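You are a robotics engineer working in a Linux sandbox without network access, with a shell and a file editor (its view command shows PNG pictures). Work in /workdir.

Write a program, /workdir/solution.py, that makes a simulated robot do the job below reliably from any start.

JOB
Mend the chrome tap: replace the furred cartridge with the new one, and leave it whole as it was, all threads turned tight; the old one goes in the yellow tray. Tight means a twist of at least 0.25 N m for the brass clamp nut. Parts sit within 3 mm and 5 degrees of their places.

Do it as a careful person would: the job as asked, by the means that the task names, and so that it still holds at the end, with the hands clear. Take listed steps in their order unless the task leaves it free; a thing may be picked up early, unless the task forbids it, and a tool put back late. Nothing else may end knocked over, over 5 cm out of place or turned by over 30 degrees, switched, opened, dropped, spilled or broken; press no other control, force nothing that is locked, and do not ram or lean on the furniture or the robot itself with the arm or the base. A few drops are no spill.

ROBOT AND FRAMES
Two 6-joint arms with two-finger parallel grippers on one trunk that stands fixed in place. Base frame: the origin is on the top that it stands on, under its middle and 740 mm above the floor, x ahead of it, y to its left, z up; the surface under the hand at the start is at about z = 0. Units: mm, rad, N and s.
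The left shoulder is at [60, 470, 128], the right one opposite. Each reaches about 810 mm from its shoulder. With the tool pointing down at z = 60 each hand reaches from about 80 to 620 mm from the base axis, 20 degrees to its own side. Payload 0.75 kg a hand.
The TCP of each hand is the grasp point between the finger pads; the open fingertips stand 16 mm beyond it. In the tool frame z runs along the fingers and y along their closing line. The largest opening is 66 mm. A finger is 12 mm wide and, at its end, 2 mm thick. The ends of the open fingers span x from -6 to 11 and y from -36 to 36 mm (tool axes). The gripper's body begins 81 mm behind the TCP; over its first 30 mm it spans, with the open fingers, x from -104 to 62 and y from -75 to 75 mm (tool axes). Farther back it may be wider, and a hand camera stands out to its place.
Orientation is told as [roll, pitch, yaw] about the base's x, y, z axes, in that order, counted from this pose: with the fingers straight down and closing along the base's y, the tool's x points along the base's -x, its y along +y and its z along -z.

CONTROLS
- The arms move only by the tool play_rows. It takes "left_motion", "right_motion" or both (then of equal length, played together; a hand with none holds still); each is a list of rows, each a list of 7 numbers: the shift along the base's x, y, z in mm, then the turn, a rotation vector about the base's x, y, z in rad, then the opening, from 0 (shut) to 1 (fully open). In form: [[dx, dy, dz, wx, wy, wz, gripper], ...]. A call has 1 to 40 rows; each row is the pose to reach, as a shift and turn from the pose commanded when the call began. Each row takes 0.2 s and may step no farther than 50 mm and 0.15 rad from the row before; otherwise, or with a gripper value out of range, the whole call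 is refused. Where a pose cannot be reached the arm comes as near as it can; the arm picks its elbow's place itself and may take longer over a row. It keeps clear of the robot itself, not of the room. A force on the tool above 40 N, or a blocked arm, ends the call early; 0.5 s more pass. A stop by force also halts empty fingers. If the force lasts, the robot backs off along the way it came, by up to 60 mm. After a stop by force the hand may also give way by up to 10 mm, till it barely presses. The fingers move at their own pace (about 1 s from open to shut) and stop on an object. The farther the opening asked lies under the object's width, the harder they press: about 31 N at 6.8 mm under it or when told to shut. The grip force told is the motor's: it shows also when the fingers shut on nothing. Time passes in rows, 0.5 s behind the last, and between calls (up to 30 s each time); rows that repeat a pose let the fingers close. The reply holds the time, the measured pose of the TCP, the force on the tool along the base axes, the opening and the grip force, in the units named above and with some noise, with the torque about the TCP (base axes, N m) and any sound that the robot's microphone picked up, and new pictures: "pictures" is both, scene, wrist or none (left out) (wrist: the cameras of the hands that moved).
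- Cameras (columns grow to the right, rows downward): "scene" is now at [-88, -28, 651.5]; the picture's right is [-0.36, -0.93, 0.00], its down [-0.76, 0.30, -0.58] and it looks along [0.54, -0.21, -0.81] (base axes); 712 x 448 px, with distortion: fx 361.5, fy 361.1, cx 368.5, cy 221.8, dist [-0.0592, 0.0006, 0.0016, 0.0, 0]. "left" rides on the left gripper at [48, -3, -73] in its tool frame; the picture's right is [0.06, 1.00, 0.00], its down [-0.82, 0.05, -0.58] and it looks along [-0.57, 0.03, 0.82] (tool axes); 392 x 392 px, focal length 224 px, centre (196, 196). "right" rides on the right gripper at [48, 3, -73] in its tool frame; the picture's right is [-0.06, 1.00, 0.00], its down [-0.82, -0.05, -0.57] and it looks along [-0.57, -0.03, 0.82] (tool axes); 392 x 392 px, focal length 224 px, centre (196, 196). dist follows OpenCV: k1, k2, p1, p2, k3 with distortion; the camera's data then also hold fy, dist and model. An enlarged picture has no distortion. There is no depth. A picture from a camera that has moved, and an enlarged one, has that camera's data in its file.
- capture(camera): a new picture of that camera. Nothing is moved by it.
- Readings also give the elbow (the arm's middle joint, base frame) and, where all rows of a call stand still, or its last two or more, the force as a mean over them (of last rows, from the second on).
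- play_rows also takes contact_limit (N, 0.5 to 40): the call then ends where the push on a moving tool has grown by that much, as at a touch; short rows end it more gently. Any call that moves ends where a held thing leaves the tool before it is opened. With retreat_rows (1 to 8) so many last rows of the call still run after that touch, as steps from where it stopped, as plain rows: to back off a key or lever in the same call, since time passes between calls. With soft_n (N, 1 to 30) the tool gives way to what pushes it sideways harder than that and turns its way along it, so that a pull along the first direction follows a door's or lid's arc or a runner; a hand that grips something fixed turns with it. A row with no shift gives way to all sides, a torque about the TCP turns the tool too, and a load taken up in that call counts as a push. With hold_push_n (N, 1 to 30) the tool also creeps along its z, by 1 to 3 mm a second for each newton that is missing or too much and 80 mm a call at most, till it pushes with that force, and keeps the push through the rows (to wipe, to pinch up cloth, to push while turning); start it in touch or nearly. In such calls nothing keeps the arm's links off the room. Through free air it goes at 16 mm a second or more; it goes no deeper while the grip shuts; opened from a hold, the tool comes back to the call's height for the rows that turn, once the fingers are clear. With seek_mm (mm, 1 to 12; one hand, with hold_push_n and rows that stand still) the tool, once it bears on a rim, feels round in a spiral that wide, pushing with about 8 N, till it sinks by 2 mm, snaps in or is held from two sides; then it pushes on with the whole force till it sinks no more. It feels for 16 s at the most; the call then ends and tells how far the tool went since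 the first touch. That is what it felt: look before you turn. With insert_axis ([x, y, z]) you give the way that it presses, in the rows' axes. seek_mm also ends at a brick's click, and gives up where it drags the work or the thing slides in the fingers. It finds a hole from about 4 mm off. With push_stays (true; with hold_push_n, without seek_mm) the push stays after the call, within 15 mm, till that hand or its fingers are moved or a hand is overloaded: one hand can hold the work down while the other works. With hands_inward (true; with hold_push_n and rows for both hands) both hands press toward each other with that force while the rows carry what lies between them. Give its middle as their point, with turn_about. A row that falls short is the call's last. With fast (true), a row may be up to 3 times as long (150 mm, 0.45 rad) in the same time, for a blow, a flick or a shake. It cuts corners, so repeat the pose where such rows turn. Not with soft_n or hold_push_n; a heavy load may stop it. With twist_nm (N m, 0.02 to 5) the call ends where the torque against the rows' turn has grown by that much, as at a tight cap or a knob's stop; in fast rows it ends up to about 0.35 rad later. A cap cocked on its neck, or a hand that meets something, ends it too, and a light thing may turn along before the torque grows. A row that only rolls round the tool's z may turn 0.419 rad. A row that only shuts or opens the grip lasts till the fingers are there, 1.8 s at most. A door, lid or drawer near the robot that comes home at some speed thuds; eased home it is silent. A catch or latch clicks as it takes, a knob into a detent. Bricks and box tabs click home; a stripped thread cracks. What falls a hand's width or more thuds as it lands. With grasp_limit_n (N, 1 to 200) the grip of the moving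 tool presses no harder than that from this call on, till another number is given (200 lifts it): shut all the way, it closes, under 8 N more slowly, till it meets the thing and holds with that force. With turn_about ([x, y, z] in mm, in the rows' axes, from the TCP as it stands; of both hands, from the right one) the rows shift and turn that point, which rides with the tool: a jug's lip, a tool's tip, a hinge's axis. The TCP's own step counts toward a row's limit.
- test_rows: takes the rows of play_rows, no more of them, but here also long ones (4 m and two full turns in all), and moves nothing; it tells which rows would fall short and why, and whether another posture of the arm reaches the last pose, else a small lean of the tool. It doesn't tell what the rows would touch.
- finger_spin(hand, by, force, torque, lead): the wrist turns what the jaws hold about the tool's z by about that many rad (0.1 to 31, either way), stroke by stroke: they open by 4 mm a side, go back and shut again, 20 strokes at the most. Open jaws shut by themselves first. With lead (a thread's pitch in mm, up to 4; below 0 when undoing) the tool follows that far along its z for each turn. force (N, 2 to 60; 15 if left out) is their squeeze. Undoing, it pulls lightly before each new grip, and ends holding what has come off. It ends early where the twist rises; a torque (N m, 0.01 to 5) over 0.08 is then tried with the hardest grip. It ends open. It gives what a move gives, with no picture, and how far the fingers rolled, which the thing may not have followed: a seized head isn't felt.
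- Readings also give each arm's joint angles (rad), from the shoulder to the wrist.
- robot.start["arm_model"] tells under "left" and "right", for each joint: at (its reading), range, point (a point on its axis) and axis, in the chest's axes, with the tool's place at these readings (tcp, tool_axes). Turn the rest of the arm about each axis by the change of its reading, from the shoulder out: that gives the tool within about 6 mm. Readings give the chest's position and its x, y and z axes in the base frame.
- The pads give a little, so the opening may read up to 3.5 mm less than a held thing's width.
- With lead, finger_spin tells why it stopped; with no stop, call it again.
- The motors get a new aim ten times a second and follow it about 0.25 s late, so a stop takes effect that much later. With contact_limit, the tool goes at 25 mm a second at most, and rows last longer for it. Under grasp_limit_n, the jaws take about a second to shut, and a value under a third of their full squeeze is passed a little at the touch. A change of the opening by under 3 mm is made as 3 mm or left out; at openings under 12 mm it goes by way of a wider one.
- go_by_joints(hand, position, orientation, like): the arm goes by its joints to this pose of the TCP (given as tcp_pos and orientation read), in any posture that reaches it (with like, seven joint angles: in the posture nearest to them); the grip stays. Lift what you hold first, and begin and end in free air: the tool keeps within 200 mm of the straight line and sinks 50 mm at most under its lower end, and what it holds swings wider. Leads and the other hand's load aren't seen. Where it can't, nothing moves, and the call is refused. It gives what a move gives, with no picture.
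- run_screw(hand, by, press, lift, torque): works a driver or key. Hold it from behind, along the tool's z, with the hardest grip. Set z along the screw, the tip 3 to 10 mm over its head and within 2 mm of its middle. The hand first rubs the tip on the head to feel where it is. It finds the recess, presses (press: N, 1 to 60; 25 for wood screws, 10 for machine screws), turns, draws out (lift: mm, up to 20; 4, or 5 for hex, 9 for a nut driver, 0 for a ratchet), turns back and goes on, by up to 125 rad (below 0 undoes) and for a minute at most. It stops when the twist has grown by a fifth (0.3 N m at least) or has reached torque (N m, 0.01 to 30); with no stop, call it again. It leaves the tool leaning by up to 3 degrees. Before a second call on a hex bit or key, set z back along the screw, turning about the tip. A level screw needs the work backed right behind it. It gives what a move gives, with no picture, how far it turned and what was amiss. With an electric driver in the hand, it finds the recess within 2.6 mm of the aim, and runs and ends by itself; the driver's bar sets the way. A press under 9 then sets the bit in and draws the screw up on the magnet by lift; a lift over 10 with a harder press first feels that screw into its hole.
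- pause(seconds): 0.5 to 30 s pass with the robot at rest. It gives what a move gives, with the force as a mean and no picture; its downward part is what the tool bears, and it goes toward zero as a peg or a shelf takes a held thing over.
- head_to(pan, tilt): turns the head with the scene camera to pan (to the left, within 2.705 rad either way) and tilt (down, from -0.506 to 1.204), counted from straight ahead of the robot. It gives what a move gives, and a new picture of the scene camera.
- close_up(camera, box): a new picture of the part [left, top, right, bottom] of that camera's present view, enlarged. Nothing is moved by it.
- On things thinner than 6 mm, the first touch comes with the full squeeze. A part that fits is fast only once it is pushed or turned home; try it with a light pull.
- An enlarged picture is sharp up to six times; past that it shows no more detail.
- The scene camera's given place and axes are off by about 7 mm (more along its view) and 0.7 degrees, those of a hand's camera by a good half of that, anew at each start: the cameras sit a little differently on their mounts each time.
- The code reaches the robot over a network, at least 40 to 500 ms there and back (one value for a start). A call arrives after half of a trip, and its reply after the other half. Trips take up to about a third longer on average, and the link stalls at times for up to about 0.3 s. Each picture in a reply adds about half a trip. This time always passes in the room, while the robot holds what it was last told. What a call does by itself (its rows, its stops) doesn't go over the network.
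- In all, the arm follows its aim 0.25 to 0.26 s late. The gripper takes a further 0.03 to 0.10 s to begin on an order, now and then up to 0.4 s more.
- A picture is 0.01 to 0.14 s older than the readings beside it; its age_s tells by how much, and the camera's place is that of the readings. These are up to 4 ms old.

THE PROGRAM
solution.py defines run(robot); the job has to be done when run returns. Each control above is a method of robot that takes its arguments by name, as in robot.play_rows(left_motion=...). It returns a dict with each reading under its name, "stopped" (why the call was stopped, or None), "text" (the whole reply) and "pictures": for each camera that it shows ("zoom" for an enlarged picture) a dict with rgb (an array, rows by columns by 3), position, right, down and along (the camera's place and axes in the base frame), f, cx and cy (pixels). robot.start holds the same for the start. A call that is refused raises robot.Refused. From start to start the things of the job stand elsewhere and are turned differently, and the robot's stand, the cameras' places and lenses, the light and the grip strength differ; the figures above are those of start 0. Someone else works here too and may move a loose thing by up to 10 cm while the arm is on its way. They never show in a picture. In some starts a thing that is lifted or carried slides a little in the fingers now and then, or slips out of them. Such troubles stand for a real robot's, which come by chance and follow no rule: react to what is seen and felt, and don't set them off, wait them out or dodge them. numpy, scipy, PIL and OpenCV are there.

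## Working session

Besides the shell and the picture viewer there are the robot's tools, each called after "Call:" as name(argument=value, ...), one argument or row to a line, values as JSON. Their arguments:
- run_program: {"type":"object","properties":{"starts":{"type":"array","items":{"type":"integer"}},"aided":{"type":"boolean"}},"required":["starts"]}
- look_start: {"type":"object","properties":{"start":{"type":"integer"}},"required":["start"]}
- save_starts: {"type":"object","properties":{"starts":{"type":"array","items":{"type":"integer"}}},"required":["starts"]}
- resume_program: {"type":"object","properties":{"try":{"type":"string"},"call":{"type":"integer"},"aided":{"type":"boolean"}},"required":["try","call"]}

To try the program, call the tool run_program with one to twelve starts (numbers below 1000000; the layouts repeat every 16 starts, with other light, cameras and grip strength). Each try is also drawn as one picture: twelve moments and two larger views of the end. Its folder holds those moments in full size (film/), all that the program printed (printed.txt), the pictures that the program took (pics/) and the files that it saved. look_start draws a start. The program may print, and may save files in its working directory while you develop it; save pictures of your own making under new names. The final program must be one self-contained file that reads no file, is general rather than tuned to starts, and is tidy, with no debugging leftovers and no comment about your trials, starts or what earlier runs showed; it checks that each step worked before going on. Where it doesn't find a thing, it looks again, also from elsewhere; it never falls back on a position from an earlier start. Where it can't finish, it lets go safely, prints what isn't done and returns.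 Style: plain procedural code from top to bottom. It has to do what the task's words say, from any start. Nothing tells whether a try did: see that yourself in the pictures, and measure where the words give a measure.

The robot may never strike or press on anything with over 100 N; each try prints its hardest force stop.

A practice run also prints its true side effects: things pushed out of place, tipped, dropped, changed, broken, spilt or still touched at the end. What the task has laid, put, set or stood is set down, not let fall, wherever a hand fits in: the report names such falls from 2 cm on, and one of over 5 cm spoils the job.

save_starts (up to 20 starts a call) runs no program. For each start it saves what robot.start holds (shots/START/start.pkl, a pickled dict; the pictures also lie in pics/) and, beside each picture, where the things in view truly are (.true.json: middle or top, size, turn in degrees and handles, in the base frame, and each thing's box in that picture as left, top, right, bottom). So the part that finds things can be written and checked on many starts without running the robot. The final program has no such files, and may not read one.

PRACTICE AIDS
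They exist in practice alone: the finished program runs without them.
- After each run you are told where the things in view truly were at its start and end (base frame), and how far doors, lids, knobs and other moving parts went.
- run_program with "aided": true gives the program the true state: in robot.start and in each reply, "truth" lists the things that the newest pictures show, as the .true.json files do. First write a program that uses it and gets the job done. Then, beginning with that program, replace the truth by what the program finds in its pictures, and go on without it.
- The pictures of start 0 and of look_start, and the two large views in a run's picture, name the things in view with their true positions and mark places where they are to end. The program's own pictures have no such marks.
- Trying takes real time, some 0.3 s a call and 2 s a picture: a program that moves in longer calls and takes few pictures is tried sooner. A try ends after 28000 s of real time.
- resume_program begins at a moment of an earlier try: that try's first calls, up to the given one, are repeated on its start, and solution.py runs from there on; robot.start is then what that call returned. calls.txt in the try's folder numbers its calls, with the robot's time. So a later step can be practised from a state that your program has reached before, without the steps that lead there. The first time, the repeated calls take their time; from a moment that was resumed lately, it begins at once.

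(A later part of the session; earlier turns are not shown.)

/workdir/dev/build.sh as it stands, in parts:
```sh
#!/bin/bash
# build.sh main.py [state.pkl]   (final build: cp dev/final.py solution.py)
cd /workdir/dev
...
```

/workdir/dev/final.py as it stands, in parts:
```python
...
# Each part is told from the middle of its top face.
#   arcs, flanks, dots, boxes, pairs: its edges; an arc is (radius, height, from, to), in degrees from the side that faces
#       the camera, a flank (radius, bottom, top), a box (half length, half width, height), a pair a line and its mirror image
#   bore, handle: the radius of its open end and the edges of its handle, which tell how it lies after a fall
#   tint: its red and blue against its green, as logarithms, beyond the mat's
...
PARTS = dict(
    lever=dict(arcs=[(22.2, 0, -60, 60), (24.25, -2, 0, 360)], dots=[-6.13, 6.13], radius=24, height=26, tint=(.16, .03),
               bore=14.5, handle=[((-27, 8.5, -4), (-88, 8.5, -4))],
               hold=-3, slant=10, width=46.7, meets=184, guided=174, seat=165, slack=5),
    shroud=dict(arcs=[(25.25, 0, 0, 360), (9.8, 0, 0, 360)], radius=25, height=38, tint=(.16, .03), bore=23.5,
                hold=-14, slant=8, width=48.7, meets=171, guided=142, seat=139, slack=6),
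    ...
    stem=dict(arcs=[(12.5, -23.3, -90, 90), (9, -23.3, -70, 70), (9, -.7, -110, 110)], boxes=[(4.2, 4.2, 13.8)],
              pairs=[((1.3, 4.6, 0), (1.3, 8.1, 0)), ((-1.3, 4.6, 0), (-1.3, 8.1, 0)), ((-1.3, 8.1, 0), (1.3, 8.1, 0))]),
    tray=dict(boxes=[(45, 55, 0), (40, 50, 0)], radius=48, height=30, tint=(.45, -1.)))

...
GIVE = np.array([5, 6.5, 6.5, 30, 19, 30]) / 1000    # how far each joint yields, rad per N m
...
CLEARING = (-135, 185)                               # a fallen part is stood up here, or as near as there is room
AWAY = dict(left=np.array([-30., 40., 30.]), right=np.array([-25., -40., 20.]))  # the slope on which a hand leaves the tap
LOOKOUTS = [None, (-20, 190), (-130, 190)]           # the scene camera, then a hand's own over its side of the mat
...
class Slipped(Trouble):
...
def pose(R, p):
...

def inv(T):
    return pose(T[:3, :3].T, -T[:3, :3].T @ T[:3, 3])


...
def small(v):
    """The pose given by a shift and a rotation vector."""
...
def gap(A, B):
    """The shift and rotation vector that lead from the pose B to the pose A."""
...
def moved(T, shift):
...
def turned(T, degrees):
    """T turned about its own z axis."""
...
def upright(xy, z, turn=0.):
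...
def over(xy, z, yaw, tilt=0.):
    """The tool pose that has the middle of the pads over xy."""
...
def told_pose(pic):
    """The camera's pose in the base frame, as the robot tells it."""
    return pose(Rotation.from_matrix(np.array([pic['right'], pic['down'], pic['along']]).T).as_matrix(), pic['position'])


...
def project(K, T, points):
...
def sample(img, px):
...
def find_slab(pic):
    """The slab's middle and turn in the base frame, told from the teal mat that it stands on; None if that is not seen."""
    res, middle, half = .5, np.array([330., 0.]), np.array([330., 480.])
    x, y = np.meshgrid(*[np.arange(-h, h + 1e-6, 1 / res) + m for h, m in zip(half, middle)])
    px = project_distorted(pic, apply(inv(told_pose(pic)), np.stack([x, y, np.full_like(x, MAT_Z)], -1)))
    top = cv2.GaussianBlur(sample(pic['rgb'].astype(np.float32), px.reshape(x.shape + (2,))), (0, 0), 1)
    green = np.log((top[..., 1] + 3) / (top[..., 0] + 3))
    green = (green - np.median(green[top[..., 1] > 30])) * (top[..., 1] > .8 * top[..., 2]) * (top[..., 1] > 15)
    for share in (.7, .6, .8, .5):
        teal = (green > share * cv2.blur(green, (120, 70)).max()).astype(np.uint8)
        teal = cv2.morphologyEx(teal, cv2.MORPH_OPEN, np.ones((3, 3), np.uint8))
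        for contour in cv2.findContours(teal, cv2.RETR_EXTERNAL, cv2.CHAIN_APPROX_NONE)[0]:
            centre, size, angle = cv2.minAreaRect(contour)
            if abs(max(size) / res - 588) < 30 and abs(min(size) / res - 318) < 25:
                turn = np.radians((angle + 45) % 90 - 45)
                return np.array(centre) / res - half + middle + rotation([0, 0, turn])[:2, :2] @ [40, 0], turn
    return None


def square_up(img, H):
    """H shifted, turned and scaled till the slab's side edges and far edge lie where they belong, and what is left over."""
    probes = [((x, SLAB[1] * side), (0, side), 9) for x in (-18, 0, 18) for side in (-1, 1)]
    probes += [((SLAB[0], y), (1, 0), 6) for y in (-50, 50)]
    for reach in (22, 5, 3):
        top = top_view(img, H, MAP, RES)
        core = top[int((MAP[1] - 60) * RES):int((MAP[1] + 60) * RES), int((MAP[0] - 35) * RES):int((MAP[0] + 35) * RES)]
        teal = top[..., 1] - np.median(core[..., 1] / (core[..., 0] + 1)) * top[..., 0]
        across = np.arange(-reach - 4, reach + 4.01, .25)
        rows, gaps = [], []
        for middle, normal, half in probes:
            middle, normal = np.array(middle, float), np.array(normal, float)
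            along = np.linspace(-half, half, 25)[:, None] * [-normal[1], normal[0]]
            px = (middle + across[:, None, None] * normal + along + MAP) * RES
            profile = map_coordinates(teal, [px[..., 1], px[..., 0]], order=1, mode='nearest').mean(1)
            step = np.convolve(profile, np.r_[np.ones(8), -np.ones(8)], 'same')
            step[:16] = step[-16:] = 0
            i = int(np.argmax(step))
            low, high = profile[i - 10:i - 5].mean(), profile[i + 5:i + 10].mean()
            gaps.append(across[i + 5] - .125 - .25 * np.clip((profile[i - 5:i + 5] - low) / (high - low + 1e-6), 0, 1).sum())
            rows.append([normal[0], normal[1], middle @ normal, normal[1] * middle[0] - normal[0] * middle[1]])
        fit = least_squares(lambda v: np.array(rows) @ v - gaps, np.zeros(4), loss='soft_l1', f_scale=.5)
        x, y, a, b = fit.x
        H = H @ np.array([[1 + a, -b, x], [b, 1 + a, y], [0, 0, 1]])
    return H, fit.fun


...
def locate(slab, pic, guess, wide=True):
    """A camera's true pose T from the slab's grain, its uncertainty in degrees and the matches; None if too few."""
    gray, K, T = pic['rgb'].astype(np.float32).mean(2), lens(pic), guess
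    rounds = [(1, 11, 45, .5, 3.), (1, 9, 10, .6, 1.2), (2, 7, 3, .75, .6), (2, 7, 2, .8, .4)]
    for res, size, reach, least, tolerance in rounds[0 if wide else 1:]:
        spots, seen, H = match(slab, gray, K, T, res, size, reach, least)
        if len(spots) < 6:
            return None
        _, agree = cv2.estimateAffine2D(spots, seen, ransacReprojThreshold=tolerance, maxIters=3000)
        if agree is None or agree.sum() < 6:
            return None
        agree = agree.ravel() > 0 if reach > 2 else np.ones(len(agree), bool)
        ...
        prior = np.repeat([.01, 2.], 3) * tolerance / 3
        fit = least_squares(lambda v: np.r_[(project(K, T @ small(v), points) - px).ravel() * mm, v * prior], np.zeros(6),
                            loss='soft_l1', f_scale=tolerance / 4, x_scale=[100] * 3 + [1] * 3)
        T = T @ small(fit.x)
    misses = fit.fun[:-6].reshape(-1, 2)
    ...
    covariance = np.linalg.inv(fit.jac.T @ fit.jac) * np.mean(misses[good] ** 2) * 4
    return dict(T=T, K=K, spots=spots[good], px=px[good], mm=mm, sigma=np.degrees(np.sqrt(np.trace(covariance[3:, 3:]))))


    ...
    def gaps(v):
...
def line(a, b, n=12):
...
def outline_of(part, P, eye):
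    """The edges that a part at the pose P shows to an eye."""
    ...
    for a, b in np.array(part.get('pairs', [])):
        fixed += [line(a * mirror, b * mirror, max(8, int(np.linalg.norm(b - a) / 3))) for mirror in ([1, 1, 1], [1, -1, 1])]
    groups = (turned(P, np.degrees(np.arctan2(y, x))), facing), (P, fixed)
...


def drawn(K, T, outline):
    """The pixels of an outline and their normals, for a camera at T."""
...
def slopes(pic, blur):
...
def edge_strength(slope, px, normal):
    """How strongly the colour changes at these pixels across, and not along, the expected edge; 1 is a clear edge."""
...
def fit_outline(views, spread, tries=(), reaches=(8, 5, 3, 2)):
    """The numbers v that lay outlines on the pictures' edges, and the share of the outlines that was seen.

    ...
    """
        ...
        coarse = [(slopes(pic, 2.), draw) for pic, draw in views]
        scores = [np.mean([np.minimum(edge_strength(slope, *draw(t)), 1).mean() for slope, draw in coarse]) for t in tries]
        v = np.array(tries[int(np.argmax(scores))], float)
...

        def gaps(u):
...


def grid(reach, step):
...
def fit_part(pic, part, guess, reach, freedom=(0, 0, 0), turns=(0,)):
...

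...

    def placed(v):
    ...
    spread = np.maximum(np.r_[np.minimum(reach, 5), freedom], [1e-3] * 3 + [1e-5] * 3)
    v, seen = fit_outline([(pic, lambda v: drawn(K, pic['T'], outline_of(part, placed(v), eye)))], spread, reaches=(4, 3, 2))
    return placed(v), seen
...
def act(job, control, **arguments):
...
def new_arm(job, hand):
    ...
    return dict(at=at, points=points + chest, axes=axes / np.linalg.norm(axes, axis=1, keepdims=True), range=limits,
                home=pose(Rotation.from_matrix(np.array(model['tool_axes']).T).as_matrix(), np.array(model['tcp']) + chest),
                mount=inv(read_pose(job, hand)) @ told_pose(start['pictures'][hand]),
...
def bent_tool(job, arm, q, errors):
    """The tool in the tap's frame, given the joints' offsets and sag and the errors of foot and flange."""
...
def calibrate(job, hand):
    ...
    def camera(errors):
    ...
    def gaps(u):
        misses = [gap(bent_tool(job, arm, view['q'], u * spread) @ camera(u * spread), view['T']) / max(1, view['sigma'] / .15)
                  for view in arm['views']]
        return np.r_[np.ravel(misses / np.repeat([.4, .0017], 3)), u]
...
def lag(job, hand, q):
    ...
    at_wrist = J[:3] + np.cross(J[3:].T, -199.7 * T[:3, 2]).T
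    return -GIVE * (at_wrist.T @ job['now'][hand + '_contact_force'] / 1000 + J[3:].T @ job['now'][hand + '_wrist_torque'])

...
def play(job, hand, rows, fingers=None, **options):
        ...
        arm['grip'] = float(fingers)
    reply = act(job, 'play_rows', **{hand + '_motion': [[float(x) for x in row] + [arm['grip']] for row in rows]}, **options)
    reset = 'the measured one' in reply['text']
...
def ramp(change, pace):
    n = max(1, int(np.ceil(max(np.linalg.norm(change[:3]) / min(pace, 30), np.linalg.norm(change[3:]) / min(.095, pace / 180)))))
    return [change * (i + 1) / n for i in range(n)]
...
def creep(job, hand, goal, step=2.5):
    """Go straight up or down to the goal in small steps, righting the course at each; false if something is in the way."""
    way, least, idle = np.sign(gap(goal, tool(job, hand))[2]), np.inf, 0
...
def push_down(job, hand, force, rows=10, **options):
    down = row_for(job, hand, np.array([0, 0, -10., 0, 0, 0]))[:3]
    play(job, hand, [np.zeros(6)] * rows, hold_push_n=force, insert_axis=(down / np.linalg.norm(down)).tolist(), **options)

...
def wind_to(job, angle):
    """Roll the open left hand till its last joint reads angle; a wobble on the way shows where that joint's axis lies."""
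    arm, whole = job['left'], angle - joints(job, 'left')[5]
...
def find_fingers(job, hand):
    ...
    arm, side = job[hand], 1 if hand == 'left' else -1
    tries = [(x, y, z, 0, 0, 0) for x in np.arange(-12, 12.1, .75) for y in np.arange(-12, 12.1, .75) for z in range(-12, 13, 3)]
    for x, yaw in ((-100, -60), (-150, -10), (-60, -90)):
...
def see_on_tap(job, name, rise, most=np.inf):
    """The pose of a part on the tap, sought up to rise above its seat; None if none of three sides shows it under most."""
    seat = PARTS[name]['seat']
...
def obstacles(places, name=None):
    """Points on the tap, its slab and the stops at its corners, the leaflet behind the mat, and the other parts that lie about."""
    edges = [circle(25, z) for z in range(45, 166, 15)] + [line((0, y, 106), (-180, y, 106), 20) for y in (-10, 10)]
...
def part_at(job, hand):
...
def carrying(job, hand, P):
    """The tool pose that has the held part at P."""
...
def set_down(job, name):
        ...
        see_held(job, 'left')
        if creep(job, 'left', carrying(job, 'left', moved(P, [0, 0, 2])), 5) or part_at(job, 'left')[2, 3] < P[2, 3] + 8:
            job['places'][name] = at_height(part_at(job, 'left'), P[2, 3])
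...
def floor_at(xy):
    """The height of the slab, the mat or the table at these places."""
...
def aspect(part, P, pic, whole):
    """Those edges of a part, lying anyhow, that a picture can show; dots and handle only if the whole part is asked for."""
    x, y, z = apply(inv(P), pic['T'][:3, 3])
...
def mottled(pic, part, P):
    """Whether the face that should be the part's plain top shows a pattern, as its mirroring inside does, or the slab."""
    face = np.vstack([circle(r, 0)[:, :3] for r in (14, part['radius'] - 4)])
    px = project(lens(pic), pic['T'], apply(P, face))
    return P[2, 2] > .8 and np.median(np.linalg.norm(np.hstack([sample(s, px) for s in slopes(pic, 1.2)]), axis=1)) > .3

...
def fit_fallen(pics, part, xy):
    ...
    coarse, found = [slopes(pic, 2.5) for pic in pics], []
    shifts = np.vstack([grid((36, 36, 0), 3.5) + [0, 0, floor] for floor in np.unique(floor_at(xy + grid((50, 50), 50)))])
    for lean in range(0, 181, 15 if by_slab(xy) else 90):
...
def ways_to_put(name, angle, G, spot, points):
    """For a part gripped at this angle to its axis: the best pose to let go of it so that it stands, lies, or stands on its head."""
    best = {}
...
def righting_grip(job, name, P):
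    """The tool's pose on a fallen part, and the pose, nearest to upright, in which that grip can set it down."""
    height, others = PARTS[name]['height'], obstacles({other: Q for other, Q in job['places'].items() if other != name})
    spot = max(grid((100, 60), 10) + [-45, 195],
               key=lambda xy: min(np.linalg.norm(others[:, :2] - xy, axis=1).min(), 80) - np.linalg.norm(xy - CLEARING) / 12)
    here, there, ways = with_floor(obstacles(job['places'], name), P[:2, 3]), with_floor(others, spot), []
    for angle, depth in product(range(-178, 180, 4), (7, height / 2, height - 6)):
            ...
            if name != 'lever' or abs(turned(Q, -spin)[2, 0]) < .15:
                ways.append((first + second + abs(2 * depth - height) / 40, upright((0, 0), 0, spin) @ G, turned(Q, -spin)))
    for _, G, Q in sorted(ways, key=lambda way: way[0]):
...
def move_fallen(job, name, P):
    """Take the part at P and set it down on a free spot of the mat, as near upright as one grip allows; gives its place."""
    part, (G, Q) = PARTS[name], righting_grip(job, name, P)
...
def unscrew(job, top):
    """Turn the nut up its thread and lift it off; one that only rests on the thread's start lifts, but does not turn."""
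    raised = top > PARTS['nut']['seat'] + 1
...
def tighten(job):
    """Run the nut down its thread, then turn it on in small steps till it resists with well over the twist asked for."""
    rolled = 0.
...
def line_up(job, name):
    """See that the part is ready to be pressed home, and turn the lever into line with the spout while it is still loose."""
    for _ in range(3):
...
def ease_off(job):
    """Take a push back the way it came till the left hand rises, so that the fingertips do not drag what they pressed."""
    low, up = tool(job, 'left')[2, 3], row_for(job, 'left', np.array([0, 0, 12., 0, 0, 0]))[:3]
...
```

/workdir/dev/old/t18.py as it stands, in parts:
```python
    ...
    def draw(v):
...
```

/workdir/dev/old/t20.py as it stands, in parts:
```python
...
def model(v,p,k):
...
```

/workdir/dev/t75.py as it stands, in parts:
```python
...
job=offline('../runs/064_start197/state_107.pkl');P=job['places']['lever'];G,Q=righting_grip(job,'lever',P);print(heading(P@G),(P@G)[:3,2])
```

```bash
cd /workdir/dev; python3 - <<'E'
s=open('final.py').read()
def rep(a,b):
    global s
    assert s.count(a)==1,(s.count(a),a)
    s=s.replace(a,b)
rep('''#   arcs, flanks, dots, boxes, pairs: its edges; an arc is (radius, height, from, to), in degrees from the side that faces
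#       the camera, a flank (radius, bottom, top), a box (half length, half width, height), a pair a line and its mirror image
''','''#   arcs, flanks, dots, boxes, pairs: its edges. An arc is (radius, height, from, to), in degrees from the side that
#       faces the camera; a flank is (radius, bottom, top); a box is (half length, half width, height); a pair is a
#       line with its mirror image
''')
rep('''dots=[-6.13, 6.13], radius=24, height=26, tint=(.16, .03),
               bore=14.5, handle''','''dots=[-6.13, 6.13], radius=24, height=26,
               tint=(.16, .03), bore=14.5, handle''')
rep('''((-1.3, 4.6, 0), (-1.3, 8.1, 0)), ((-1.3, 8.1, 0), (1.3, 8.1, 0))]),''','''((-1.3, 4.6, 0), (-1.3, 8.1, 0)),
                     ((-1.3, 8.1, 0), (1.3, 8.1, 0))]),''')
rep('''AWAY = dict(left=np.array([-30., 40., 30.]), right=np.array([-25., -40., 20.]))  # the slope on which a hand leaves the tap''',
'''AWAY = dict(left=np.array([-30., 40., 30.]), right=np.array([-25., -40., 20.]))  # the way a hand leaves the tap''')
rep('''    return pose(Rotation.from_matrix(np.array([pic['right'], pic['down'], pic['along']]).T).as_matrix(), pic['position'])''',
'''    return framed([pic['right'], pic['down'], pic['along']], pic['position'])''')
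rep('''home=pose(Rotation.from_matrix(np.array(model['tool_axes']).T).as_matrix(), np.array(model['tcp']) + chest),''',
'''home=framed(model['tool_axes'], np.array(model['tcp']) + chest),''')
rep('''def inv(T):''','''def framed(axes, p):
    """The pose at p that has these x, y and z axes, as nearly as may be."""
    return pose(Rotation.from_matrix(np.array(axes).T).as_matrix(), p)


def inv(T):''')
rep('''"""The slab's middle and turn in the base frame, told from the teal mat that it stands on; None if that is not seen."""''',
'''"""The slab's middle and turn in the base frame, told from the teal mat under it; None if that is not seen."""''')
rep('''"""H shifted, turned and scaled till the slab's side edges and far edge lie where they belong, and what is left over."""''',
'''"""H shifted, turned and scaled till the slab's side and far edges lie where they belong, and the misfit."""''')
rep('''            gaps.append(across[i + 5] - .125 - .25 * np.clip((profile[i - 5:i + 5] - low) / (high - low + 1e-6), 0, 1).sum())''',
'''            risen = np.clip((profile[i - 5:i + 5] - low) / (high - low + 1e-6), 0, 1)
            gaps.append(across[i + 5] - .125 - .25 * risen.sum())''')
rep('''        fit = least_squares(lambda v: np.r_[(project(K, T @ small(v), points) - px).ravel() * mm, v * prior], np.zeros(6),
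                            loss='soft_l1', f_scale''','''        fit = least_squares(lambda v: np.r_[(project(K, T @ small(v), points) - px).ravel() * mm, v * prior],
                            np.zeros(6), loss='soft_l1', f_scale''')
rep('''    return dict(T=T, K=K, spots=spots[good], px=px[good], mm=mm, sigma=np.degrees(np.sqrt(np.trace(covariance[3:, 3:]))))''',
'''    sigma = np.degrees(np.sqrt(np.trace(covariance[3:, 3:])))
    return dict(T=T, K=K, spots=spots[good], px=px[good], mm=mm, sigma=sigma)''')
rep('''        fixed += [line(a * mirror, b * mirror, max(8, int(np.linalg.norm(b - a) / 3))) for mirror in ([1, 1, 1], [1, -1, 1])]''',
'''        n = max(8, int(np.linalg.norm(b - a) / 3))
        fixed += [line(a, b, n), line(a * [1, -1, 1], b * [1, -1, 1], n)]''')
rep('''        scores = [np.mean([np.minimum(edge_strength(slope, *draw(t)), 1).mean() for slope, draw in coarse]) for t in tries]''',
'''        scores = [sum(np.minimum(edge_strength(slope, *draw(t)), 1).mean() for slope, draw in coarse) for t in tries]''')
rep('''    v, seen = fit_outline([(pic, lambda v: drawn(K, pic['T'], outline_of(part, placed(v), eye)))], spread, reaches=(4, 3, 2))''',
'''    view = pic, lambda v: drawn(K, pic['T'], outline_of(part, placed(v), eye))
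    v, seen = fit_outline([view], spread, reaches=(4, 3, 2))''')
rep('''        misses = [gap(bent_tool(job, arm, view['q'], u * spread) @ camera(u * spread), view['T']) / max(1, view['sigma'] / .15)
                  for view in arm['views']]''','''        misses = [gap(bent_tool(job, arm, view['q'], u * spread) @ camera(u * spread), view['T'])
                  / max(1, view['sigma'] / .15) for view in arm['views']]''')
rep('''    return -GIVE * (at_wrist.T @ job['now'][hand + '_contact_force'] / 1000 + J[3:].T @ job['now'][hand + '_wrist_torque'])''',
'''    force, torque = job['now'][hand + '_contact_force'], job['now'][hand + '_wrist_torque']
    return -GIVE * (at_wrist.T @ force / 1000 + J[3:].T @ torque)''')
rep('''    reply = act(job, 'play_rows', **{hand + '_motion': [[float(x) for x in row] + [arm['grip']] for row in rows]}, **options)''',
'''    options[hand + '_motion'] = [[float(x) for x in row] + [arm['grip']] for row in rows]
    reply = act(job, 'play_rows', **options)''')
rep('''    n = max(1, int(np.ceil(max(np.linalg.norm(change[:3]) / min(pace, 30), np.linalg.norm(change[3:]) / min(.095, pace / 180)))))''',
'''    shift, turn = np.linalg.norm(change[:3]), np.linalg.norm(change[3:])
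    n = max(1, int(np.ceil(max(shift / min(pace, 30), turn / min(.095, pace / 180)))))''')
rep('''"""Go straight up or down to the goal in small steps, righting the course at each; false if something is in the way."""''',
'''"""Go straight up or down to the goal in small steps, righting the course at each; false if it is blocked."""''')
rep('''    play(job, hand, [np.zeros(6)] * rows, hold_push_n=force, insert_axis=(down / np.linalg.norm(down)).tolist(), **options)''',
'''    axis = (down / np.linalg.norm(down)).tolist()
    play(job, hand, [np.zeros(6)] * rows, hold_push_n=force, insert_axis=axis, **options)''')
rep('''"""Roll the open left hand till its last joint reads angle; a wobble on the way shows where that joint's axis lies."""''',
'''"""Roll the open left hand till its last joint reads angle; a wobble on the way shows where its axis lies."""''')
rep('''    tries = [(x, y, z, 0, 0, 0) for x in np.arange(-12, 12.1, .75) for y in np.arange(-12, 12.1, .75) for z in range(-12, 13, 3)]''',
'''    tries = [(x, y, z, 0, 0, 0) for x, y in grid((12, 12), .75) for z in range(-12, 13, 3)]''')
rep('''"""The pose of a part on the tap, sought up to rise above its seat; None if none of three sides shows it under most."""''',
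'''"""The pose of a part on the tap, sought up to rise above its seat; None if no side shows it lower than most."""''')
rep('''"""Points on the tap, its slab and the stops at its corners, the leaflet behind the mat, and the other parts that lie about."""''',
'''"""Points on the tap, its slab with the corner stops, the leaflet behind the mat, and the other loose parts."""''')
rep('''        if creep(job, 'left', carrying(job, 'left', moved(P, [0, 0, 2])), 5) or part_at(job, 'left')[2, 3] < P[2, 3] + 8:''',
'''        down = creep(job, 'left', carrying(job, 'left', moved(P, [0, 0, 2])), 5)
        if down or part_at(job, 'left')[2, 3] < P[2, 3] + 8:''')
rep('''"""Those edges of a part, lying anyhow, that a picture can show; dots and handle only if the whole part is asked for."""''',
'''"""Those edges of a part, lying anyhow, that a picture can show; with dots and handle if whole is set."""''')
rep('''"""Whether the face that should be the part's plain top shows a pattern, as its mirroring inside does, or the slab."""''',
'''"""Whether what should be the part's plain top shows a pattern, as the slab and a mirroring inside do."""''')
rep('''    return P[2, 2] > .8 and np.median(np.linalg.norm(np.hstack([sample(s, px) for s in slopes(pic, 1.2)]), axis=1)) > .3''',
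'''    change = np.linalg.norm(np.hstack([sample(slope, px) for slope in slopes(pic, 1.2)]), axis=1)
    return P[2, 2] > .8 and np.median(change) > .3''')
rep('''    shifts = np.vstack([grid((36, 36, 0), 3.5) + [0, 0, floor] for floor in np.unique(floor_at(xy + grid((50, 50), 50)))])''',
'''    floors = np.unique(floor_at(xy + grid((50, 50), 50)))
    shifts = np.vstack([grid((36, 36, 0), 3.5) + [0, 0, floor] for floor in floors])''')
rep('''"""For a part gripped at this angle to its axis: the best pose to let go of it so that it stands, lies, or stands on its head."""''',
'''"""The best poses, with their costs, to leave a part gripped at this angle standing, lying and on its head."""''')
rep('''    height, others = PARTS[name]['height'], obstacles({other: Q for other, Q in job['places'].items() if other != name})
    spot = max(grid((100, 60), 10) + [-45, 195],
               key=lambda xy: min(np.linalg.norm(others[:, :2] - xy, axis=1).min(), 80) - np.linalg.norm(xy - CLEARING) / 12)
''','''    def roomy(xy):
        return min(np.linalg.norm(others[:, :2] - xy, axis=1).min(), 80) - np.linalg.norm(xy - CLEARING) / 12

    others = obstacles({other: Q for other, Q in job['places'].items() if other != name})
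    height, spot = PARTS[name]['height'], max(grid((100, 60), 10) + [-45, 195], key=roomy)
''')
rep('''                ways.append((first + second + abs(2 * depth - height) / 40, upright((0, 0), 0, spin) @ G, turned(Q, -spin)))''',
'''                cost = first + second + abs(2 * depth - height) / 40
                ways.append((cost, upright((0, 0), 0, spin) @ G, turned(Q, -spin)))''')
rep('''"""Take the part at P and set it down on a free spot of the mat, as near upright as one grip allows; gives its place."""''',
'''"""Take the part at P and set it down on the mat, as near upright as one grip allows; gives its place."""''')
rep('''"""Turn the nut up its thread and lift it off; one that only rests on the thread's start lifts, but does not turn."""''',
'''"""Turn the nut up its thread and lift it off; one that only rests on the thread lifts, but does not turn."""''')
rep('''"""Run the nut down its thread, then turn it on in small steps till it resists with well over the twist asked for."""''',
'''"""Run the nut down its thread, then turn it in small steps till it resists well over the twist asked for."""''')
rep('''"""See that the part is ready to be pressed home, and turn the lever into line with the spout while it is still loose."""''',
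'''"""See that the part is ready to be pressed home, and turn the lever into line with the spout while it is loose."""''')
rep('''"""Take a push back the way it came till the left hand rises, so that the fingertips do not drag what they pressed."""''',
'''"""Take a push back the way it came till the left hand rises, so that it does not drag what it pressed."""''')
open('final.py','w').write(s)
E
python3 lint.py; awk 'length>120{print FNR": "length": "$0}' final.py | cut -c1-170; python3 t75.py; cat build.sh; grep -n "def roomy" -B3 -A22 final.py
```

```text
unused []
1731 lines, longest [(119, 1617), (120, 74), (120, 245), (120, 385), (120, 737), (120, 936)]
064_start191 shroud [-39.59 197.18  10.17] [-0.04  0.02 -1.  ] 0.85
064_start191 shroud [-39.57 197.13  10.14] [-0.03  0.02 -1.  ] 0.85
064_start191 shroud [-134.3   179.46   -3.34] [-0.03 -0.09 -1.  ] 0.68
064_start197 lever [-30.77  43.95  53.33] [ 0.02 -0.04  1.  ] 0.76
064_start195 nut [ -5.49 230.12   9.84] [-0.03  0.01 -1.  ] 0.89
064_start195 nut [ -5.47 230.16   9.77] [-0.03  0.01 -1.  ] 0.89
064_start195 nut [-108.36  215.14   20.59] [-0.4   0.87 -0.28] 0.57
67.46613984490071 [-0.25 -0.53 -0.81]
#!/bin/bash
# build.sh main.py [state.pkl]   (final build: cp dev/final.py solution.py)
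cd /workdir/dev
( cat final.py; echo; echo "Rot=Rotation"; cat devlog.py; echo
python3 -c "
import sys,zlib,base64
print('STATE=',repr(base64.b64encode(zlib.compress(open('/workdir/'+sys.argv[1],'rb').read())).decode()) if len(sys.argv)>1 else None)" $2
cat $1 ) > ../solution.py
python3 -m py_compile ../solution.py
1276-
1277-def righting_grip(job, name, P):
1278-    """The tool's pose on a fallen part, and the pose, nearest to upright, in which that grip can set it down."""
1279:    def roomy(xy):
1280-        return min(np.linalg.norm(others[:, :2] - xy, axis=1).min(), 80) - np.linalg.norm(xy - CLEARING) / 12
1281-
1282-    others = obstacles({other: Q for other, Q in job['places'].items() if other != name})
1283-    height, spot = PARTS[name]['height'], max(grid((100, 60), 10) + [-45, 195], key=roomy)
1284-    here, there, ways = with_floor(obstacles(job['places'], name), P[:2, 3]), with_floor(others, spot), []
1285-    for angle, depth in product(range(-178, 180, 4), (7, height / 2, height - 6)):
1286-        G = aimed([0, 0, -depth], 0, angle) @ pose(np.eye(3), [-PADS, 0, -7])
1287-        takes = [(cost, spin) for cost, spin in ways_to_take(name, P, G, here) if cost < np.inf]
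1288-        for (first, spin), (second, Q) in product(takes, ways_to_put(name, angle, G, spot, there) if takes else []):
1289-            if name != 'lever' or abs(turned(Q, -spin)[2, 0]) < .15:
1290-                cost = first + second + abs(2 * depth - height) / 40
1291-                ways.append((cost, upright((0, 0), 0, spin) @ G, turned(Q, -spin)))
1292-    for _, G, Q in sorted(ways, key=lambda way: way[0]):
1293-        if all(joints_for(job, 'left', goal)[1] < 2 for goal in (P @ G, at_height(P @ G @ BACK, 160), Q @ G)):
1294-            return G, Q
1295-    raise Trouble('the hand does not get at the fallen ' + name)
1296-
1297-
1298-def move_fallen(job, name, P):
1299-    """Take the part at P and set it down on the mat, as near upright as one grip allows; gives its place."""
1300-    part, (G, Q) = PARTS[name], righting_grip(job, name, P)
1301-    high, wide = np.interp(min(P[1, 3], Q[1, 3]), [90, 170], [190, 100]), min(1, (part['width'] + 20) / 66)
```

```bash
cd /workdir/dev; cp final.py old/final_v59.py; ./build.sh m2.py
```

```text
(no output)
```

Call:
run_program(
  starts=[198,199,200,201,202,203,204,205],
  aided=true,
)

```text
start 198: the program ran to its end; ended at 1044 s after 788 calls; force stops 0; side effects: tp nut was dropped, not set down; tp lever was dropped, not set down; picture: runs/065_start198/film.png
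truly, at the start (base frame, mm): new cartridge middle [453.0, -109.0, 49.0], turned -140.0 degrees; chrome shroud middle [390.0, 40.0, 120.0], turned -90.0 degrees; chrome tap lever middle [357.0, 40.0, 152.0], turned -90.0 degrees; yellow tray top [250.0, -175.0, 13.0], turned -90.0 degrees; yellow tray middle [250.0, -175.0, 24.0], turned -90.0 degrees; green work shorts middle [111.0, 795.0, 33.0], its own corners (two of the hem, then the upper outer ends) [[59.0, 803.0, 1.0], [64.0, 686.0, 1.0], [172.0, 672.0, 3.0], [199.0, 821.0, 3.0]], the middle of its top edge [128.0, 716.0, 1.0], 18% lying open; mixer tap body middle [344.0, 40.0, 62.0], turned -90.0 degrees; plumbing job board middle [350.0, 40.0, 14.0], turned -90.0 degrees; tap leaflet middle [620.0, 40.0, 133.0], turned -90.0 degrees
truly, at the end (base frame, mm): chrome shroud middle [389.0, 41.0, 120.0], turned -42.0 degrees; chrome tap lever middle [356.0, 41.0, 152.0], turned -90.0 degrees; furred cartridge middle [253.0, -181.0, 26.0], turned 19.0 degrees; yellow tray top [250.0, -175.0, 13.0], turned -90.0 degrees; yellow tray middle [250.0, -175.0, 24.0], turned -90.0 degrees; mixer tap body middle [343.0, 41.0, 62.0], turned -90.0 degrees; plumbing job board middle [350.0, 40.0, 14.0], turned -90.0 degrees; tap leaflet middle [620.0, 40.0, 133.0], turned -90.0 degrees
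Setback: deliberate drop of the lever.
Setback: deliberate drop of the nut.
Setback: deliberate drop of the shroud.
Setback: deliberate drop of the lever.
The tap has its new cartridge and is whole again; the old one is in the tray.

start 199: the program ran to its end; ended at 1124 s after 749 calls; force stops 0; side effects: tp nut was dropped, not set down; tp lever was dropped, not set down; picture: runs/065_start199/film.png
truly, at the start (base frame, mm): new cartridge middle [358.0, -104.0, 49.0], turned -118.0 degrees; chrome shroud middle [390.0, 40.0, 120.0], turned -90.0 degrees; chrome tap lever middle [357.0, 40.0, 152.0], turned -90.0 degrees; yellow tray top [250.0, -175.0, 13.0], turned -90.0 degrees; yellow tray middle [250.0, -175.0, 24.0], turned -90.0 degrees; mixer tap body middle [344.0, 40.0, 62.0], turned -90.0 degrees; plumbing job board middle [350.0, 40.0, 14.0], turned -90.0 degrees; tap leaflet middle [620.0, 40.0, 133.0], turned -90.0 degrees
truly, at the end (base frame, mm): new cartridge middle [389.0, 41.0, 118.0], turned -90.0 degrees; chrome shroud middle [389.0, 41.0, 120.0], turned -74.0 degrees; chrome tap lever middle [356.0, 41.0, 152.0], turned -90.0 degrees; furred cartridge middle [256.0, -183.0, 26.0], turned 19.0 degrees; yellow tray top [250.0, -175.0, 13.0], turned -90.0 degrees; yellow tray middle [250.0, -175.0, 24.0], turned -90.0 degrees; mixer tap body middle [343.0, 41.0, 62.0], turned -90.0 degrees; plumbing job board middle [350.0, 40.0, 14.0], turned -90.0 degrees; tap leaflet middle [620.0, 40.0, 133.0], turned -90.0 degrees
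Setback: deliberate drop of the lever.
Setback: deliberate drop of the nut.
Setback: the fingers missed the old cartridge.
Setback: deliberate drop of the lever.
The tap has its new cartridge and is whole again; the old one is in the tray.

start 200: the program ran to its end; ended at 1023 s after 754 calls; force stops 0; side effects: tp lever was dropped, not set down; tp nut was dropped, not set down; picture: runs/065_start200/film.png
truly, at the start (base frame, mm): new cartridge middle [364.0, -189.0, 49.0], turned -80.0 degrees; chrome shroud middle [390.0, 40.0, 120.0], turned -90.0 degrees; chrome tap lever middle [357.0, 40.0, 152.0], turned -90.0 degrees; yellow tray top [250.0, -175.0, 13.0], turned -90.0 degrees; yellow tray middle [250.0, -175.0, 24.0], turned -90.0 degrees; mixer tap body middle [344.0, 40.0, 62.0], turned -90.0 degrees; plumbing job board middle [350.0, 40.0, 14.0], turned -90.0 degrees; tap leaflet middle [625.0, 46.0, 133.0], turned -90.0 degrees
truly, at the end (base frame, mm): new cartridge middle [390.0, 41.0, 118.0], turned -93.0 degrees; chrome shroud middle [390.0, 41.0, 120.0], turned -90.0 degrees; chrome tap lever middle [357.0, 41.0, 152.0], turned -91.0 degrees; furred cartridge middle [254.0, -182.0, 26.0], turned 17.0 degrees; yellow tray top [250.0, -175.0, 13.0], turned -90.0 degrees; yellow tray middle [250.0, -175.0, 24.0], turned -90.0 degrees; mixer tap body middle [344.0, 40.0, 62.0], turned -90.0 degrees; plumbing job board middle [350.0, 40.0, 14.0], turned -90.0 degrees
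Setback: deliberate drop of the lever.
Setback: deliberate drop of the nut.
Setback: deliberate drop of the lever.
The tap has its new cartridge and is whole again; the old one is in the tray.

start 201: the program ran to its end; ended at 1209 s after 834 calls; force stops 0; side effects: tp nut was dropped, not set down; tp lever was dropped, not set down; picture: runs/065_start201/film.png
truly, at the start (base frame, mm): new cartridge middle [377.0, -180.0, 49.0], turned -136.0 degrees; chrome shroud middle [390.0, 40.0, 120.0], turned -90.0 degrees; chrome tap lever middle [357.0, 40.0, 152.0], turned -90.0 degrees; yellow tray top [250.0, -175.0, 13.0], turned -90.0 degrees; mixer tap body middle [344.0, 40.0, 62.0], turned -90.0 degrees; yellow tray middle [250.0, -175.0, 24.0], turned -90.0 degrees; plumbing job board middle [350.0, 40.0, 14.0], turned -90.0 degrees; tap leaflet middle [620.0, 40.0, 133.0], turned -90.0 degrees
truly, at the end (base frame, mm): new cartridge middle [389.0, 42.0, 118.0], turned -91.0 degrees; chrome shroud middle [389.0, 41.0, 120.0], turned -168.0 degrees; chrome tap lever middle [356.0, 41.0, 152.0], turned -90.0 degrees; furred cartridge middle [255.0, -182.0, 26.0], turned 21.0 degrees; yellow tray top [250.0, -175.0, 13.0], turned -90.0 degrees; yellow tray middle [250.0, -175.0, 24.0], turned -90.0 degrees; mixer tap body middle [343.0, 41.0, 62.0], turned -90.0 degrees; plumbing job board middle [350.0, 40.0, 14.0], turned -90.0 degrees; tap leaflet middle [620.0, 40.0, 133.0], turned -90.0 degrees
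Setback: deliberate drop of the lever.
Setback: deliberate drop of the shroud.
Setback: deliberate drop of the nut.
Setback: deliberate drop of the lever.
Setback: the lever slipped out of the fingers.
The tap has its new cartridge and is whole again; the old one is in the tray.

start 202: the program ran to its end; ended at 1426 s after 924 calls; force stops 0; side effects: tp nut was dropped, not set down; tp lever was dropped, not set down; picture: runs/065_start202/film.png
truly, at the start (base frame, mm): new cartridge middle [364.0, -102.0, 49.0], turned 15.0 degrees; chrome shroud middle [390.0, 40.0, 120.0], turned -90.0 degrees; chrome tap lever middle [357.0, 40.0, 152.0], turned -90.0 degrees; yellow tray top [250.0, -175.0, 13.0], turned -90.0 degrees; yellow tray middle [250.0, -175.0, 24.0], turned -90.0 degrees; mixer tap body middle [344.0, 40.0, 62.0], turned -90.0 degrees; plumbing job board middle [350.0, 40.0, 14.0], turned -90.0 degrees; tap leaflet middle [620.0, 40.0, 133.0], turned -90.0 degrees
truly, at the end (base frame, mm): new cartridge middle [390.0, 41.0, 118.0], turned 89.0 degrees; chrome shroud middle [390.0, 41.0, 120.0], turned 97.0 degrees; chrome tap lever middle [357.0, 40.0, 152.0], turned -89.0 degrees; furred cartridge middle [253.0, -182.0, 26.0], turned 20.0 degrees; yellow tray top [250.0, -175.0, 13.0], turned -90.0 degrees; yellow tray middle [250.0, -175.0, 24.0], turned -90.0 degrees; mixer tap body middle [343.0, 41.0, 62.0], turned -90.0 degrees; plumbing job board middle [350.0, 40.0, 14.0], turned -90.0 degrees; tap leaflet middle [620.0, 40.0, 133.0], turned -90.0 degrees
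Setback: deliberate drop of the lever.
Setback: deliberate drop of the nut.
Setback: the fingers missed the old cartridge.
Setback: deliberate drop of the shroud.
Setback: deliberate drop of the lever.
The tap has its new cartridge and is whole again; the old one is in the tray.

start 203: the program ran to its end; ended at 1110 s after 832 calls; force stops 0; side effects: tp lever was dropped, not set down; tp nut was dropped, not set down; picture: runs/065_start203/film.png
truly, at the start (base frame, mm): new cartridge middle [486.0, -128.0, 49.0], turned -165.0 degrees; chrome shroud middle [390.0, 40.0, 120.0], turned -90.0 degrees; chrome tap lever middle [357.0, 40.0, 152.0], turned -90.0 degrees; yellow tray top [250.0, -175.0, 13.0], turned -90.0 degrees; mixer tap body middle [344.0, 40.0, 62.0], turned -90.0 degrees; plumbing job board middle [350.0, 40.0, 14.0], turned -90.0 degrees; yellow tray middle [250.0, -175.0, 24.0], turned -90.0 degrees; tap leaflet middle [620.0, 40.0, 133.0], turned -90.0 degrees
truly, at the end (base frame, mm): new cartridge middle [390.0, 41.0, 118.0], turned -90.0 degrees; chrome shroud middle [390.0, 41.0, 120.0], turned -17.0 degrees; chrome tap lever middle [357.0, 41.0, 152.0], turned -90.0 degrees; furred cartridge middle [254.0, -183.0, 26.0], turned 20.0 degrees; yellow tray top [250.0, -175.0, 13.0], turned -90.0 degrees; yellow tray middle [250.0, -175.0, 24.0], turned -90.0 degrees; mixer tap body middle [343.0, 41.0, 62.0], turned -90.0 degrees; plumbing job board middle [350.0, 40.0, 14.0], turned -90.0 degrees; tap leaflet middle [620.0, 40.0, 133.0], turned -90.0 degrees
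Setback: deliberate drop of the lever.
Setback: deliberate drop of the shroud.
Setback: the fingers missed the old cartridge.
Setback: deliberate drop of the nut.
Setback: deliberate drop of the lever.
The tap has its new cartridge and is whole again; the old one is in the tray.

start 204: the program ran to its end; ended at 514 s after 266 calls; force stops 0; side effects: tp nut on the floor; picture: runs/065_start204/film.png
truly, at the start (base frame, mm): new cartridge middle [358.0, -132.0, 49.0], turned -4.0 degrees; chrome shroud middle [290.0, 40.0, 120.0], turned -90.0 degrees; chrome tap lever middle [257.0, 40.0, 152.0], turned -90.0 degrees; yellow tray top [150.0, -175.0, 13.0], turned -90.0 degrees; mixer tap body middle [244.0, 40.0, 62.0], turned -90.0 degrees; plumbing job board middle [250.0, 40.0, 14.0], turned -90.0 degrees; tap leaflet middle [524.0, 37.0, 133.0], turned -91.0 degrees; yellow tray middle [150.0, -175.0, 24.0], turned -90.0 degrees
truly, at the end (base frame, mm): new cartridge middle [358.0, -132.0, 49.0], turned -4.0 degrees; red thrust ring middle [289.0, 41.0, 125.0], turned -80.0 degrees; chrome shroud middle [194.0, 277.0, 28.0], turned -87.0 degrees; chrome tap lever middle [215.0, 165.0, 22.0], turned -87.0 degrees; furred cartridge middle [289.0, 42.0, 118.0], turned -90.0 degrees; yellow tray top [150.0, -175.0, 13.0], turned -90.0 degrees; yellow tray middle [150.0, -175.0, 24.0], turned -90.0 degrees; mixer tap body middle [243.0, 42.0, 62.0], turned -90.0 degrees; plumbing job board middle [250.0, 40.0, 14.0], turned -90.0 degrees
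Setback: deliberate drop of the lever.
Setback: deliberate drop of the nut.
Stopped: the nut was not found after its fall. Not done: take the nut off; take the ring off; lay the old cartridge in the tray; put the new cartridge in; put the ring back; put the nut back; put the shroud back; put the lever back.

start 205: the program ran to its end; ended at 1388 s after 860 calls; force stops 0; side effects: tp nut was dropped, not set down; tp lever was dropped, not set down; picture: runs/065_start205/film.png
truly, at the start (base frame, mm): new cartridge middle [477.0, -98.0, 49.0], turned -63.0 degrees; chrome shroud middle [390.0, 40.0, 120.0], turned -90.0 degrees; chrome tap lever middle [357.0, 40.0, 152.0], turned -90.0 degrees; yellow tray top [250.0, -175.0, 13.0], turned -90.0 degrees; yellow tray middle [250.0, -175.0, 24.0], turned -90.0 degrees; mixer tap body middle [344.0, 40.0, 62.0], turned -90.0 degrees; plumbing job board middle [350.0, 40.0, 14.0], turned -90.0 degrees; tap leaflet middle [621.0, 49.0, 133.0], turned -90.0 degrees
truly, at the end (base frame, mm): chrome shroud middle [390.0, 41.0, 120.0], turned -57.0 degrees; chrome tap lever middle [357.0, 41.0, 152.0], turned -89.0 degrees; furred cartridge middle [256.0, -182.0, 26.0], turned 16.0 degrees; yellow tray top [250.0, -175.0, 13.0], turned -90.0 degrees; yellow tray middle [250.0, -175.0, 24.0], turned -90.0 degrees; mixer tap body middle [343.0, 41.0, 62.0], turned -90.0 degrees; plumbing job board middle [350.0, 40.0, 14.0], turned -90.0 degrees; tap leaflet middle [621.0, 49.0, 133.0], turned -90.0 degrees
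Setback: deliberate drop of the lever.
Setback: the fingers missed the old cartridge.
Setback: deliberate drop of the nut.
Setback: deliberate drop of the shroud.
Setback: deliberate drop of the lever.
The tap has its new cartridge and is whole again; the old one is in the tray.
```

```bash
cd /workdir; for d in runs/065_* runs/064_* runs/063_*; do echo "## $d"; awk '/== remove_old/{p=1} /== lay_in_tray/{p=0} p' $d/dev.txt | grep -E "grip cart|fit  |fit stem|SLIP" | grep -v "35, 35" | cut -c1-170; done
```

```text
## runs/065_start198
345   fit stem (4, 4, 4) [  0.5   0.2 144.6] lean [ 0. -0.] yaw -2 seen 0.83 | T new [453, -109, 49] y-140 t0 fur [389, 41, 118] y-89 t0
350 grip cartridge p [  1.6   3.9 142.6] o [ -0.1 -35.3  58.2] F [3.1, 3.1, 7.1] Tz 0.04 w 16.5 q6 -0.10
## runs/065_start199
265   fit stem (4, 4, 4) [ -1.6  -0.6 146.3] lean [0. 0.] yaw 0 seen 0.90 | T new [358, -104, 49] y-118 t0 fur [389, 41, 118] y-90 t0
270 grip cartridge p [  1.1   4.7 138.8] o [  0.1 -35.1  57.6] F [2.5, 3.2, 3.9] Tz 0.06 w 20.1 q6 -0.02
270 !! SLIPPED the fingers missed the old cartridge
283   fit stem (4, 4, 4) [ -2.    0.1 145.9] lean [-0.  0.] yaw 0 seen 0.86 | T new [358, -104, 49] y-118 t0 fur [388, 41, 118] y-90 t0
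289 grip cartridge p [  0.9   3.5 142.6] o [  0.  -35.   57.6] F [-5.7, -8.6, -0.3] Tz 0.03 w 16.2 q6 -0.02
## runs/065_start200
237   fit stem (4, 4, 4) [  0.6   1.8 143.7] lean [0. 0.] yaw 0 seen 0.91 | T new [364, -189, 49] y-80 t0 fur [390, 41, 118] y-89 t0
244 grip cartridge p [  1.3   4.  141. ] o [ -0.2 -34.6  55.6] F [-6.3, -11.6, 0.7] Tz 0.01 w 16.5 q6 0.00
## runs/065_start201
354   fit stem (4, 4, 4) [ -1.3  -0.1 145.6] lean [ 0. -0.] yaw 1 seen 0.91 | T new [377, -180, 49] y-136 t0 fur [389, 41, 118] y-90 t0
361 grip cartridge p [  1.8   2.8 142.9] o [ -0.  -34.7  57.3] F [-8.2, -11.5, -0.5] Tz 0.01 w 16.4 q6 0.01
## runs/065_start202
373   fit stem (4, 4, 4) [ -1.9  -1.3 146.4] lean [0. 0.] yaw 3 seen 0.89 | T new [364, -102, 49] y15 t0 fur [389, 41, 118] y-87 t0
379 grip cartridge p [  1.7   3.3 139.8] o [  0.3 -35.1  56. ] F [-0.9, 2.1, 3.1] Tz 0.02 w 19.6 q6 0.02
379 !! SLIPPED the fingers missed the old cartridge
392   fit stem (4, 4, 4) [ -1.9  -1.6 146.1] lean [0. 0.] yaw -0 seen 0.92 | T new [364, -102, 49] y15 t0 fur [389, 41, 118] y-90 t0
397 grip cartridge p [  1.7   3.7 142.5] o [  0.1 -35.3  56.8] F [2.8, 6.4, 6.4] Tz 0.01 w 16.3 q6 0.00
## runs/065_start203
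301   fit stem (4, 4, 4) [ -0.2   0.8 144. ] lean [ 0. -0.] yaw -1 seen 0.94 | T new [486, -128, 49] y-165 t0 fur [389, 41, 118] y-89 t0
306 grip cartridge p [  1.    3.6 137.6] o [  0.1 -35.   57.1] F [0.8, 0.6, 3.2] Tz 0.02 w 22.4 q6 0.01
306 !! SLIPPED the fingers missed the old cartridge
319   fit stem (4, 4, 4) [  1.7  -0.4 145.1] lean [ 0. -0.] yaw 1 seen 0.92 | T new [486, -128, 49] y-165 t0 fur [389, 41, 118] y-87 t0
323 grip cartridge p [  2.4  -0.  140.9] o [ -0. -35.  57.] F [3.7, 5.3, -1.3] Tz 0.0 w 16.5 q6 0.01
## runs/065_start204
## runs/065_start205
283   fit stem (4, 4, 4) [ -0.7  -0.5 145.7] lean [0. 0.] yaw 0 seen 0.90 | T new [477, -98, 49] y-63 t0 fur [389, 40, 118] y-90 t0
288 grip cartridge p [  2.2   4.  139.8] o [  0.1 -34.7  54.6] F [1.2, 3.0, 4.5] Tz -0.01 w 19.8 q6 0.07
288 !! SLIPPED the fingers missed the old cartridge
301   fit stem (4, 4, 4) [ -0.5  -0.2 146. ] lean [0. 0.] yaw 1 seen 0.92 | T new [477, -98, 49] y-63 t0 fur [390, 41, 118] y-89 t0
306 grip cartridge p [  0.6   3.6 141.7] o [ -0.1 -35.1  54.7] F [1.2, -1.0, 5.8] Tz -0.02 w 16.5 q6 0.07
## runs/064_start190
322   fit stem (4, 4, 4) [ -0.7  -1.  144.7] lean [0. 0.] yaw 1 seen 0.89 | T new [390, -106, 49] y-72 t0 fur [389, 41, 118] y-89 t0
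327 grip cartridge p [  1.2   3.1 140.8] o [  0.3 -35.1  56.9] F [-3.3, -5.4, 0.6] Tz -0.01 w 16.3 q6 0.02
## runs/064_start191
287   fit stem (4, 4, 4) [ -2.   -1.1 146.5] lean [-0.  0.] yaw 0 seen 0.90 | T new [367, -124, 49] y-20 t0 fur [389, 41, 118] y-90 t0
293 grip cartridge p [  1.2   2.3 142.4] o [  0.2 -35.1  56.4] F [-6.1, -8.9, -1.2] Tz -0.06 w 16.3 q6 -0.04
## runs/064_start192
343   fit stem (4, 4, 4) [ -0.5  -0.3 144.7] lean [-0.  0.] yaw -1 seen 0.89 | T new [375, -184, 49] y120 t0 fur [289, 41, 118] y-90 t0
348 grip cartridge p [  0.7   3.7 140.1] o [ -0.1 -34.7  63.9] F [-2.7, -4.2, 2.1] Tz 0.01 w 16.3 q6 0.05
## runs/064_start193
287   fit stem (4, 4, 4) [ -1.3  -0.  146.4] lean [0. 0.] yaw -0 seen 0.92 | T new [405, -91, 49] y173 t0 fur [389, 41, 118] y-90 t0
296 grip cartridge p [  2.    4.4 144. ] o [  0.3 -35.1  56.1] F [-5.6, -5.8, -0.3] Tz -0.01 w 16.2 q6 -0.01
## runs/064_start194
348   fit stem (4, 4, 4) [ -1.2   0.9 144.3] lean [0. 0.] yaw 0 seen 0.79 | T new [485, -90, 49] y-7 t0 fur [389, 41, 118] y-90 t0
357 grip cartridge p [  2.    5.4 143.3] o [  0.  -35.3  56.4] F [-3.2, -6.1, 0.0] Tz 0.03 w 16.4 q6 -0.00
## runs/064_start195
## runs/064_start196
224   fit stem (4, 4, 4) [ -1.7   0.6 145.5] lean [0. 0.] yaw 0 seen 0.92 | T new [456, -102, 49] y-109 t0 fur [389, 42, 118] y-90 t0
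230 grip cartridge p [ -0.1   3.4 141.6] o [  0.2 -34.9  57.1] F [-0.5, -0.1, 6.1] Tz 0.02 w 16.4 q6 -0.03
## runs/064_start197
## runs/063_start182
## runs/063_start183
548   fit stem (4, 4, 4) [ -0.8   0.4 145. ] lean [0. 0.] yaw 0 seen 0.95 | T new [358, -104, 49] y-118 t0 fur [389, 41, 118] y-90 t0
553 grip cartridge p [  1.3   3.4 141.3] o [  0.4 -35.1  55.3] F [-1.5, -1.5, 2.9] Tz -0.02 w 16.2 q6 0.03
## runs/063_start184
266   fit stem (4, 4, 4) [ -1.6   0.5 145.4] lean [ 0. -0.] yaw 0 seen 0.88 | T new [364, -189, 49] y-81 t0 fur [389, 41, 118] y-90 t0
271 grip cartridge p [  0.2   4.7 141.6] o [  0.1 -35.   58.5] F [-3.3, -4.6, 1.0] Tz 0.0 w 16.3 q6 -0.08
## runs/063_start185
## runs/063_start186
299   fit stem (4, 4, 4) [ -0.    1.2 142.8] lean [0. 0.] yaw -1 seen 0.91 | T new [364, -102, 49] y15 t0 fur [389, 40, 118] y-91 t0
305 grip cartridge p [  1.7   4.  143.4] o [  0.3 -35.2  56.9] F [-0.4, 0.2, 4.5] Tz 0.01 w 16.4 q6 -0.01
## runs/063_start187
267   fit stem (4, 4, 4) [  0.9  -0.8 145.3] lean [0. 0.] yaw 0 seen 0.90 | T new [486, -128, 49] y-165 t0 fur [391, 41, 118] y-89 t0
275 grip cartridge p [  3.5   2.6 141.6] o [ -0.2 -35.   55.8] F [-1.9, -4.2, 0.0] Tz 0.0 w 16.3 q6 0.04
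## runs/063_start188
270   fit stem (4, 4, 4) [ -0.8   1.  144.3] lean [0. 0.] yaw -1 seen 0.90 | T new [358, -132, 49] y-4 t0 fur [289, 41, 118] y-90 t0
275 grip cartridge p [ -0.7   3.5 141.3] o [ -0.1 -34.8  65.4] F [1.1, 1.5, 3.4] Tz -0.01 w 16.6 q6 0.03
## runs/063_start189
264   fit stem (4, 4, 4) [ -1.6  -0.3 145.9] lean [ 0. -0.] yaw -0 seen 0.84 | T new [477, -98, 49] y-63 t0 fur [389, 41, 118] y-90 t0
273 grip cartridge p [  1.4   3.6 141.9] o [ -0.1 -35.   57. ] F [-4.1, -5.2, -0.1] Tz -0.01 w 16.3 q6 0.00
```

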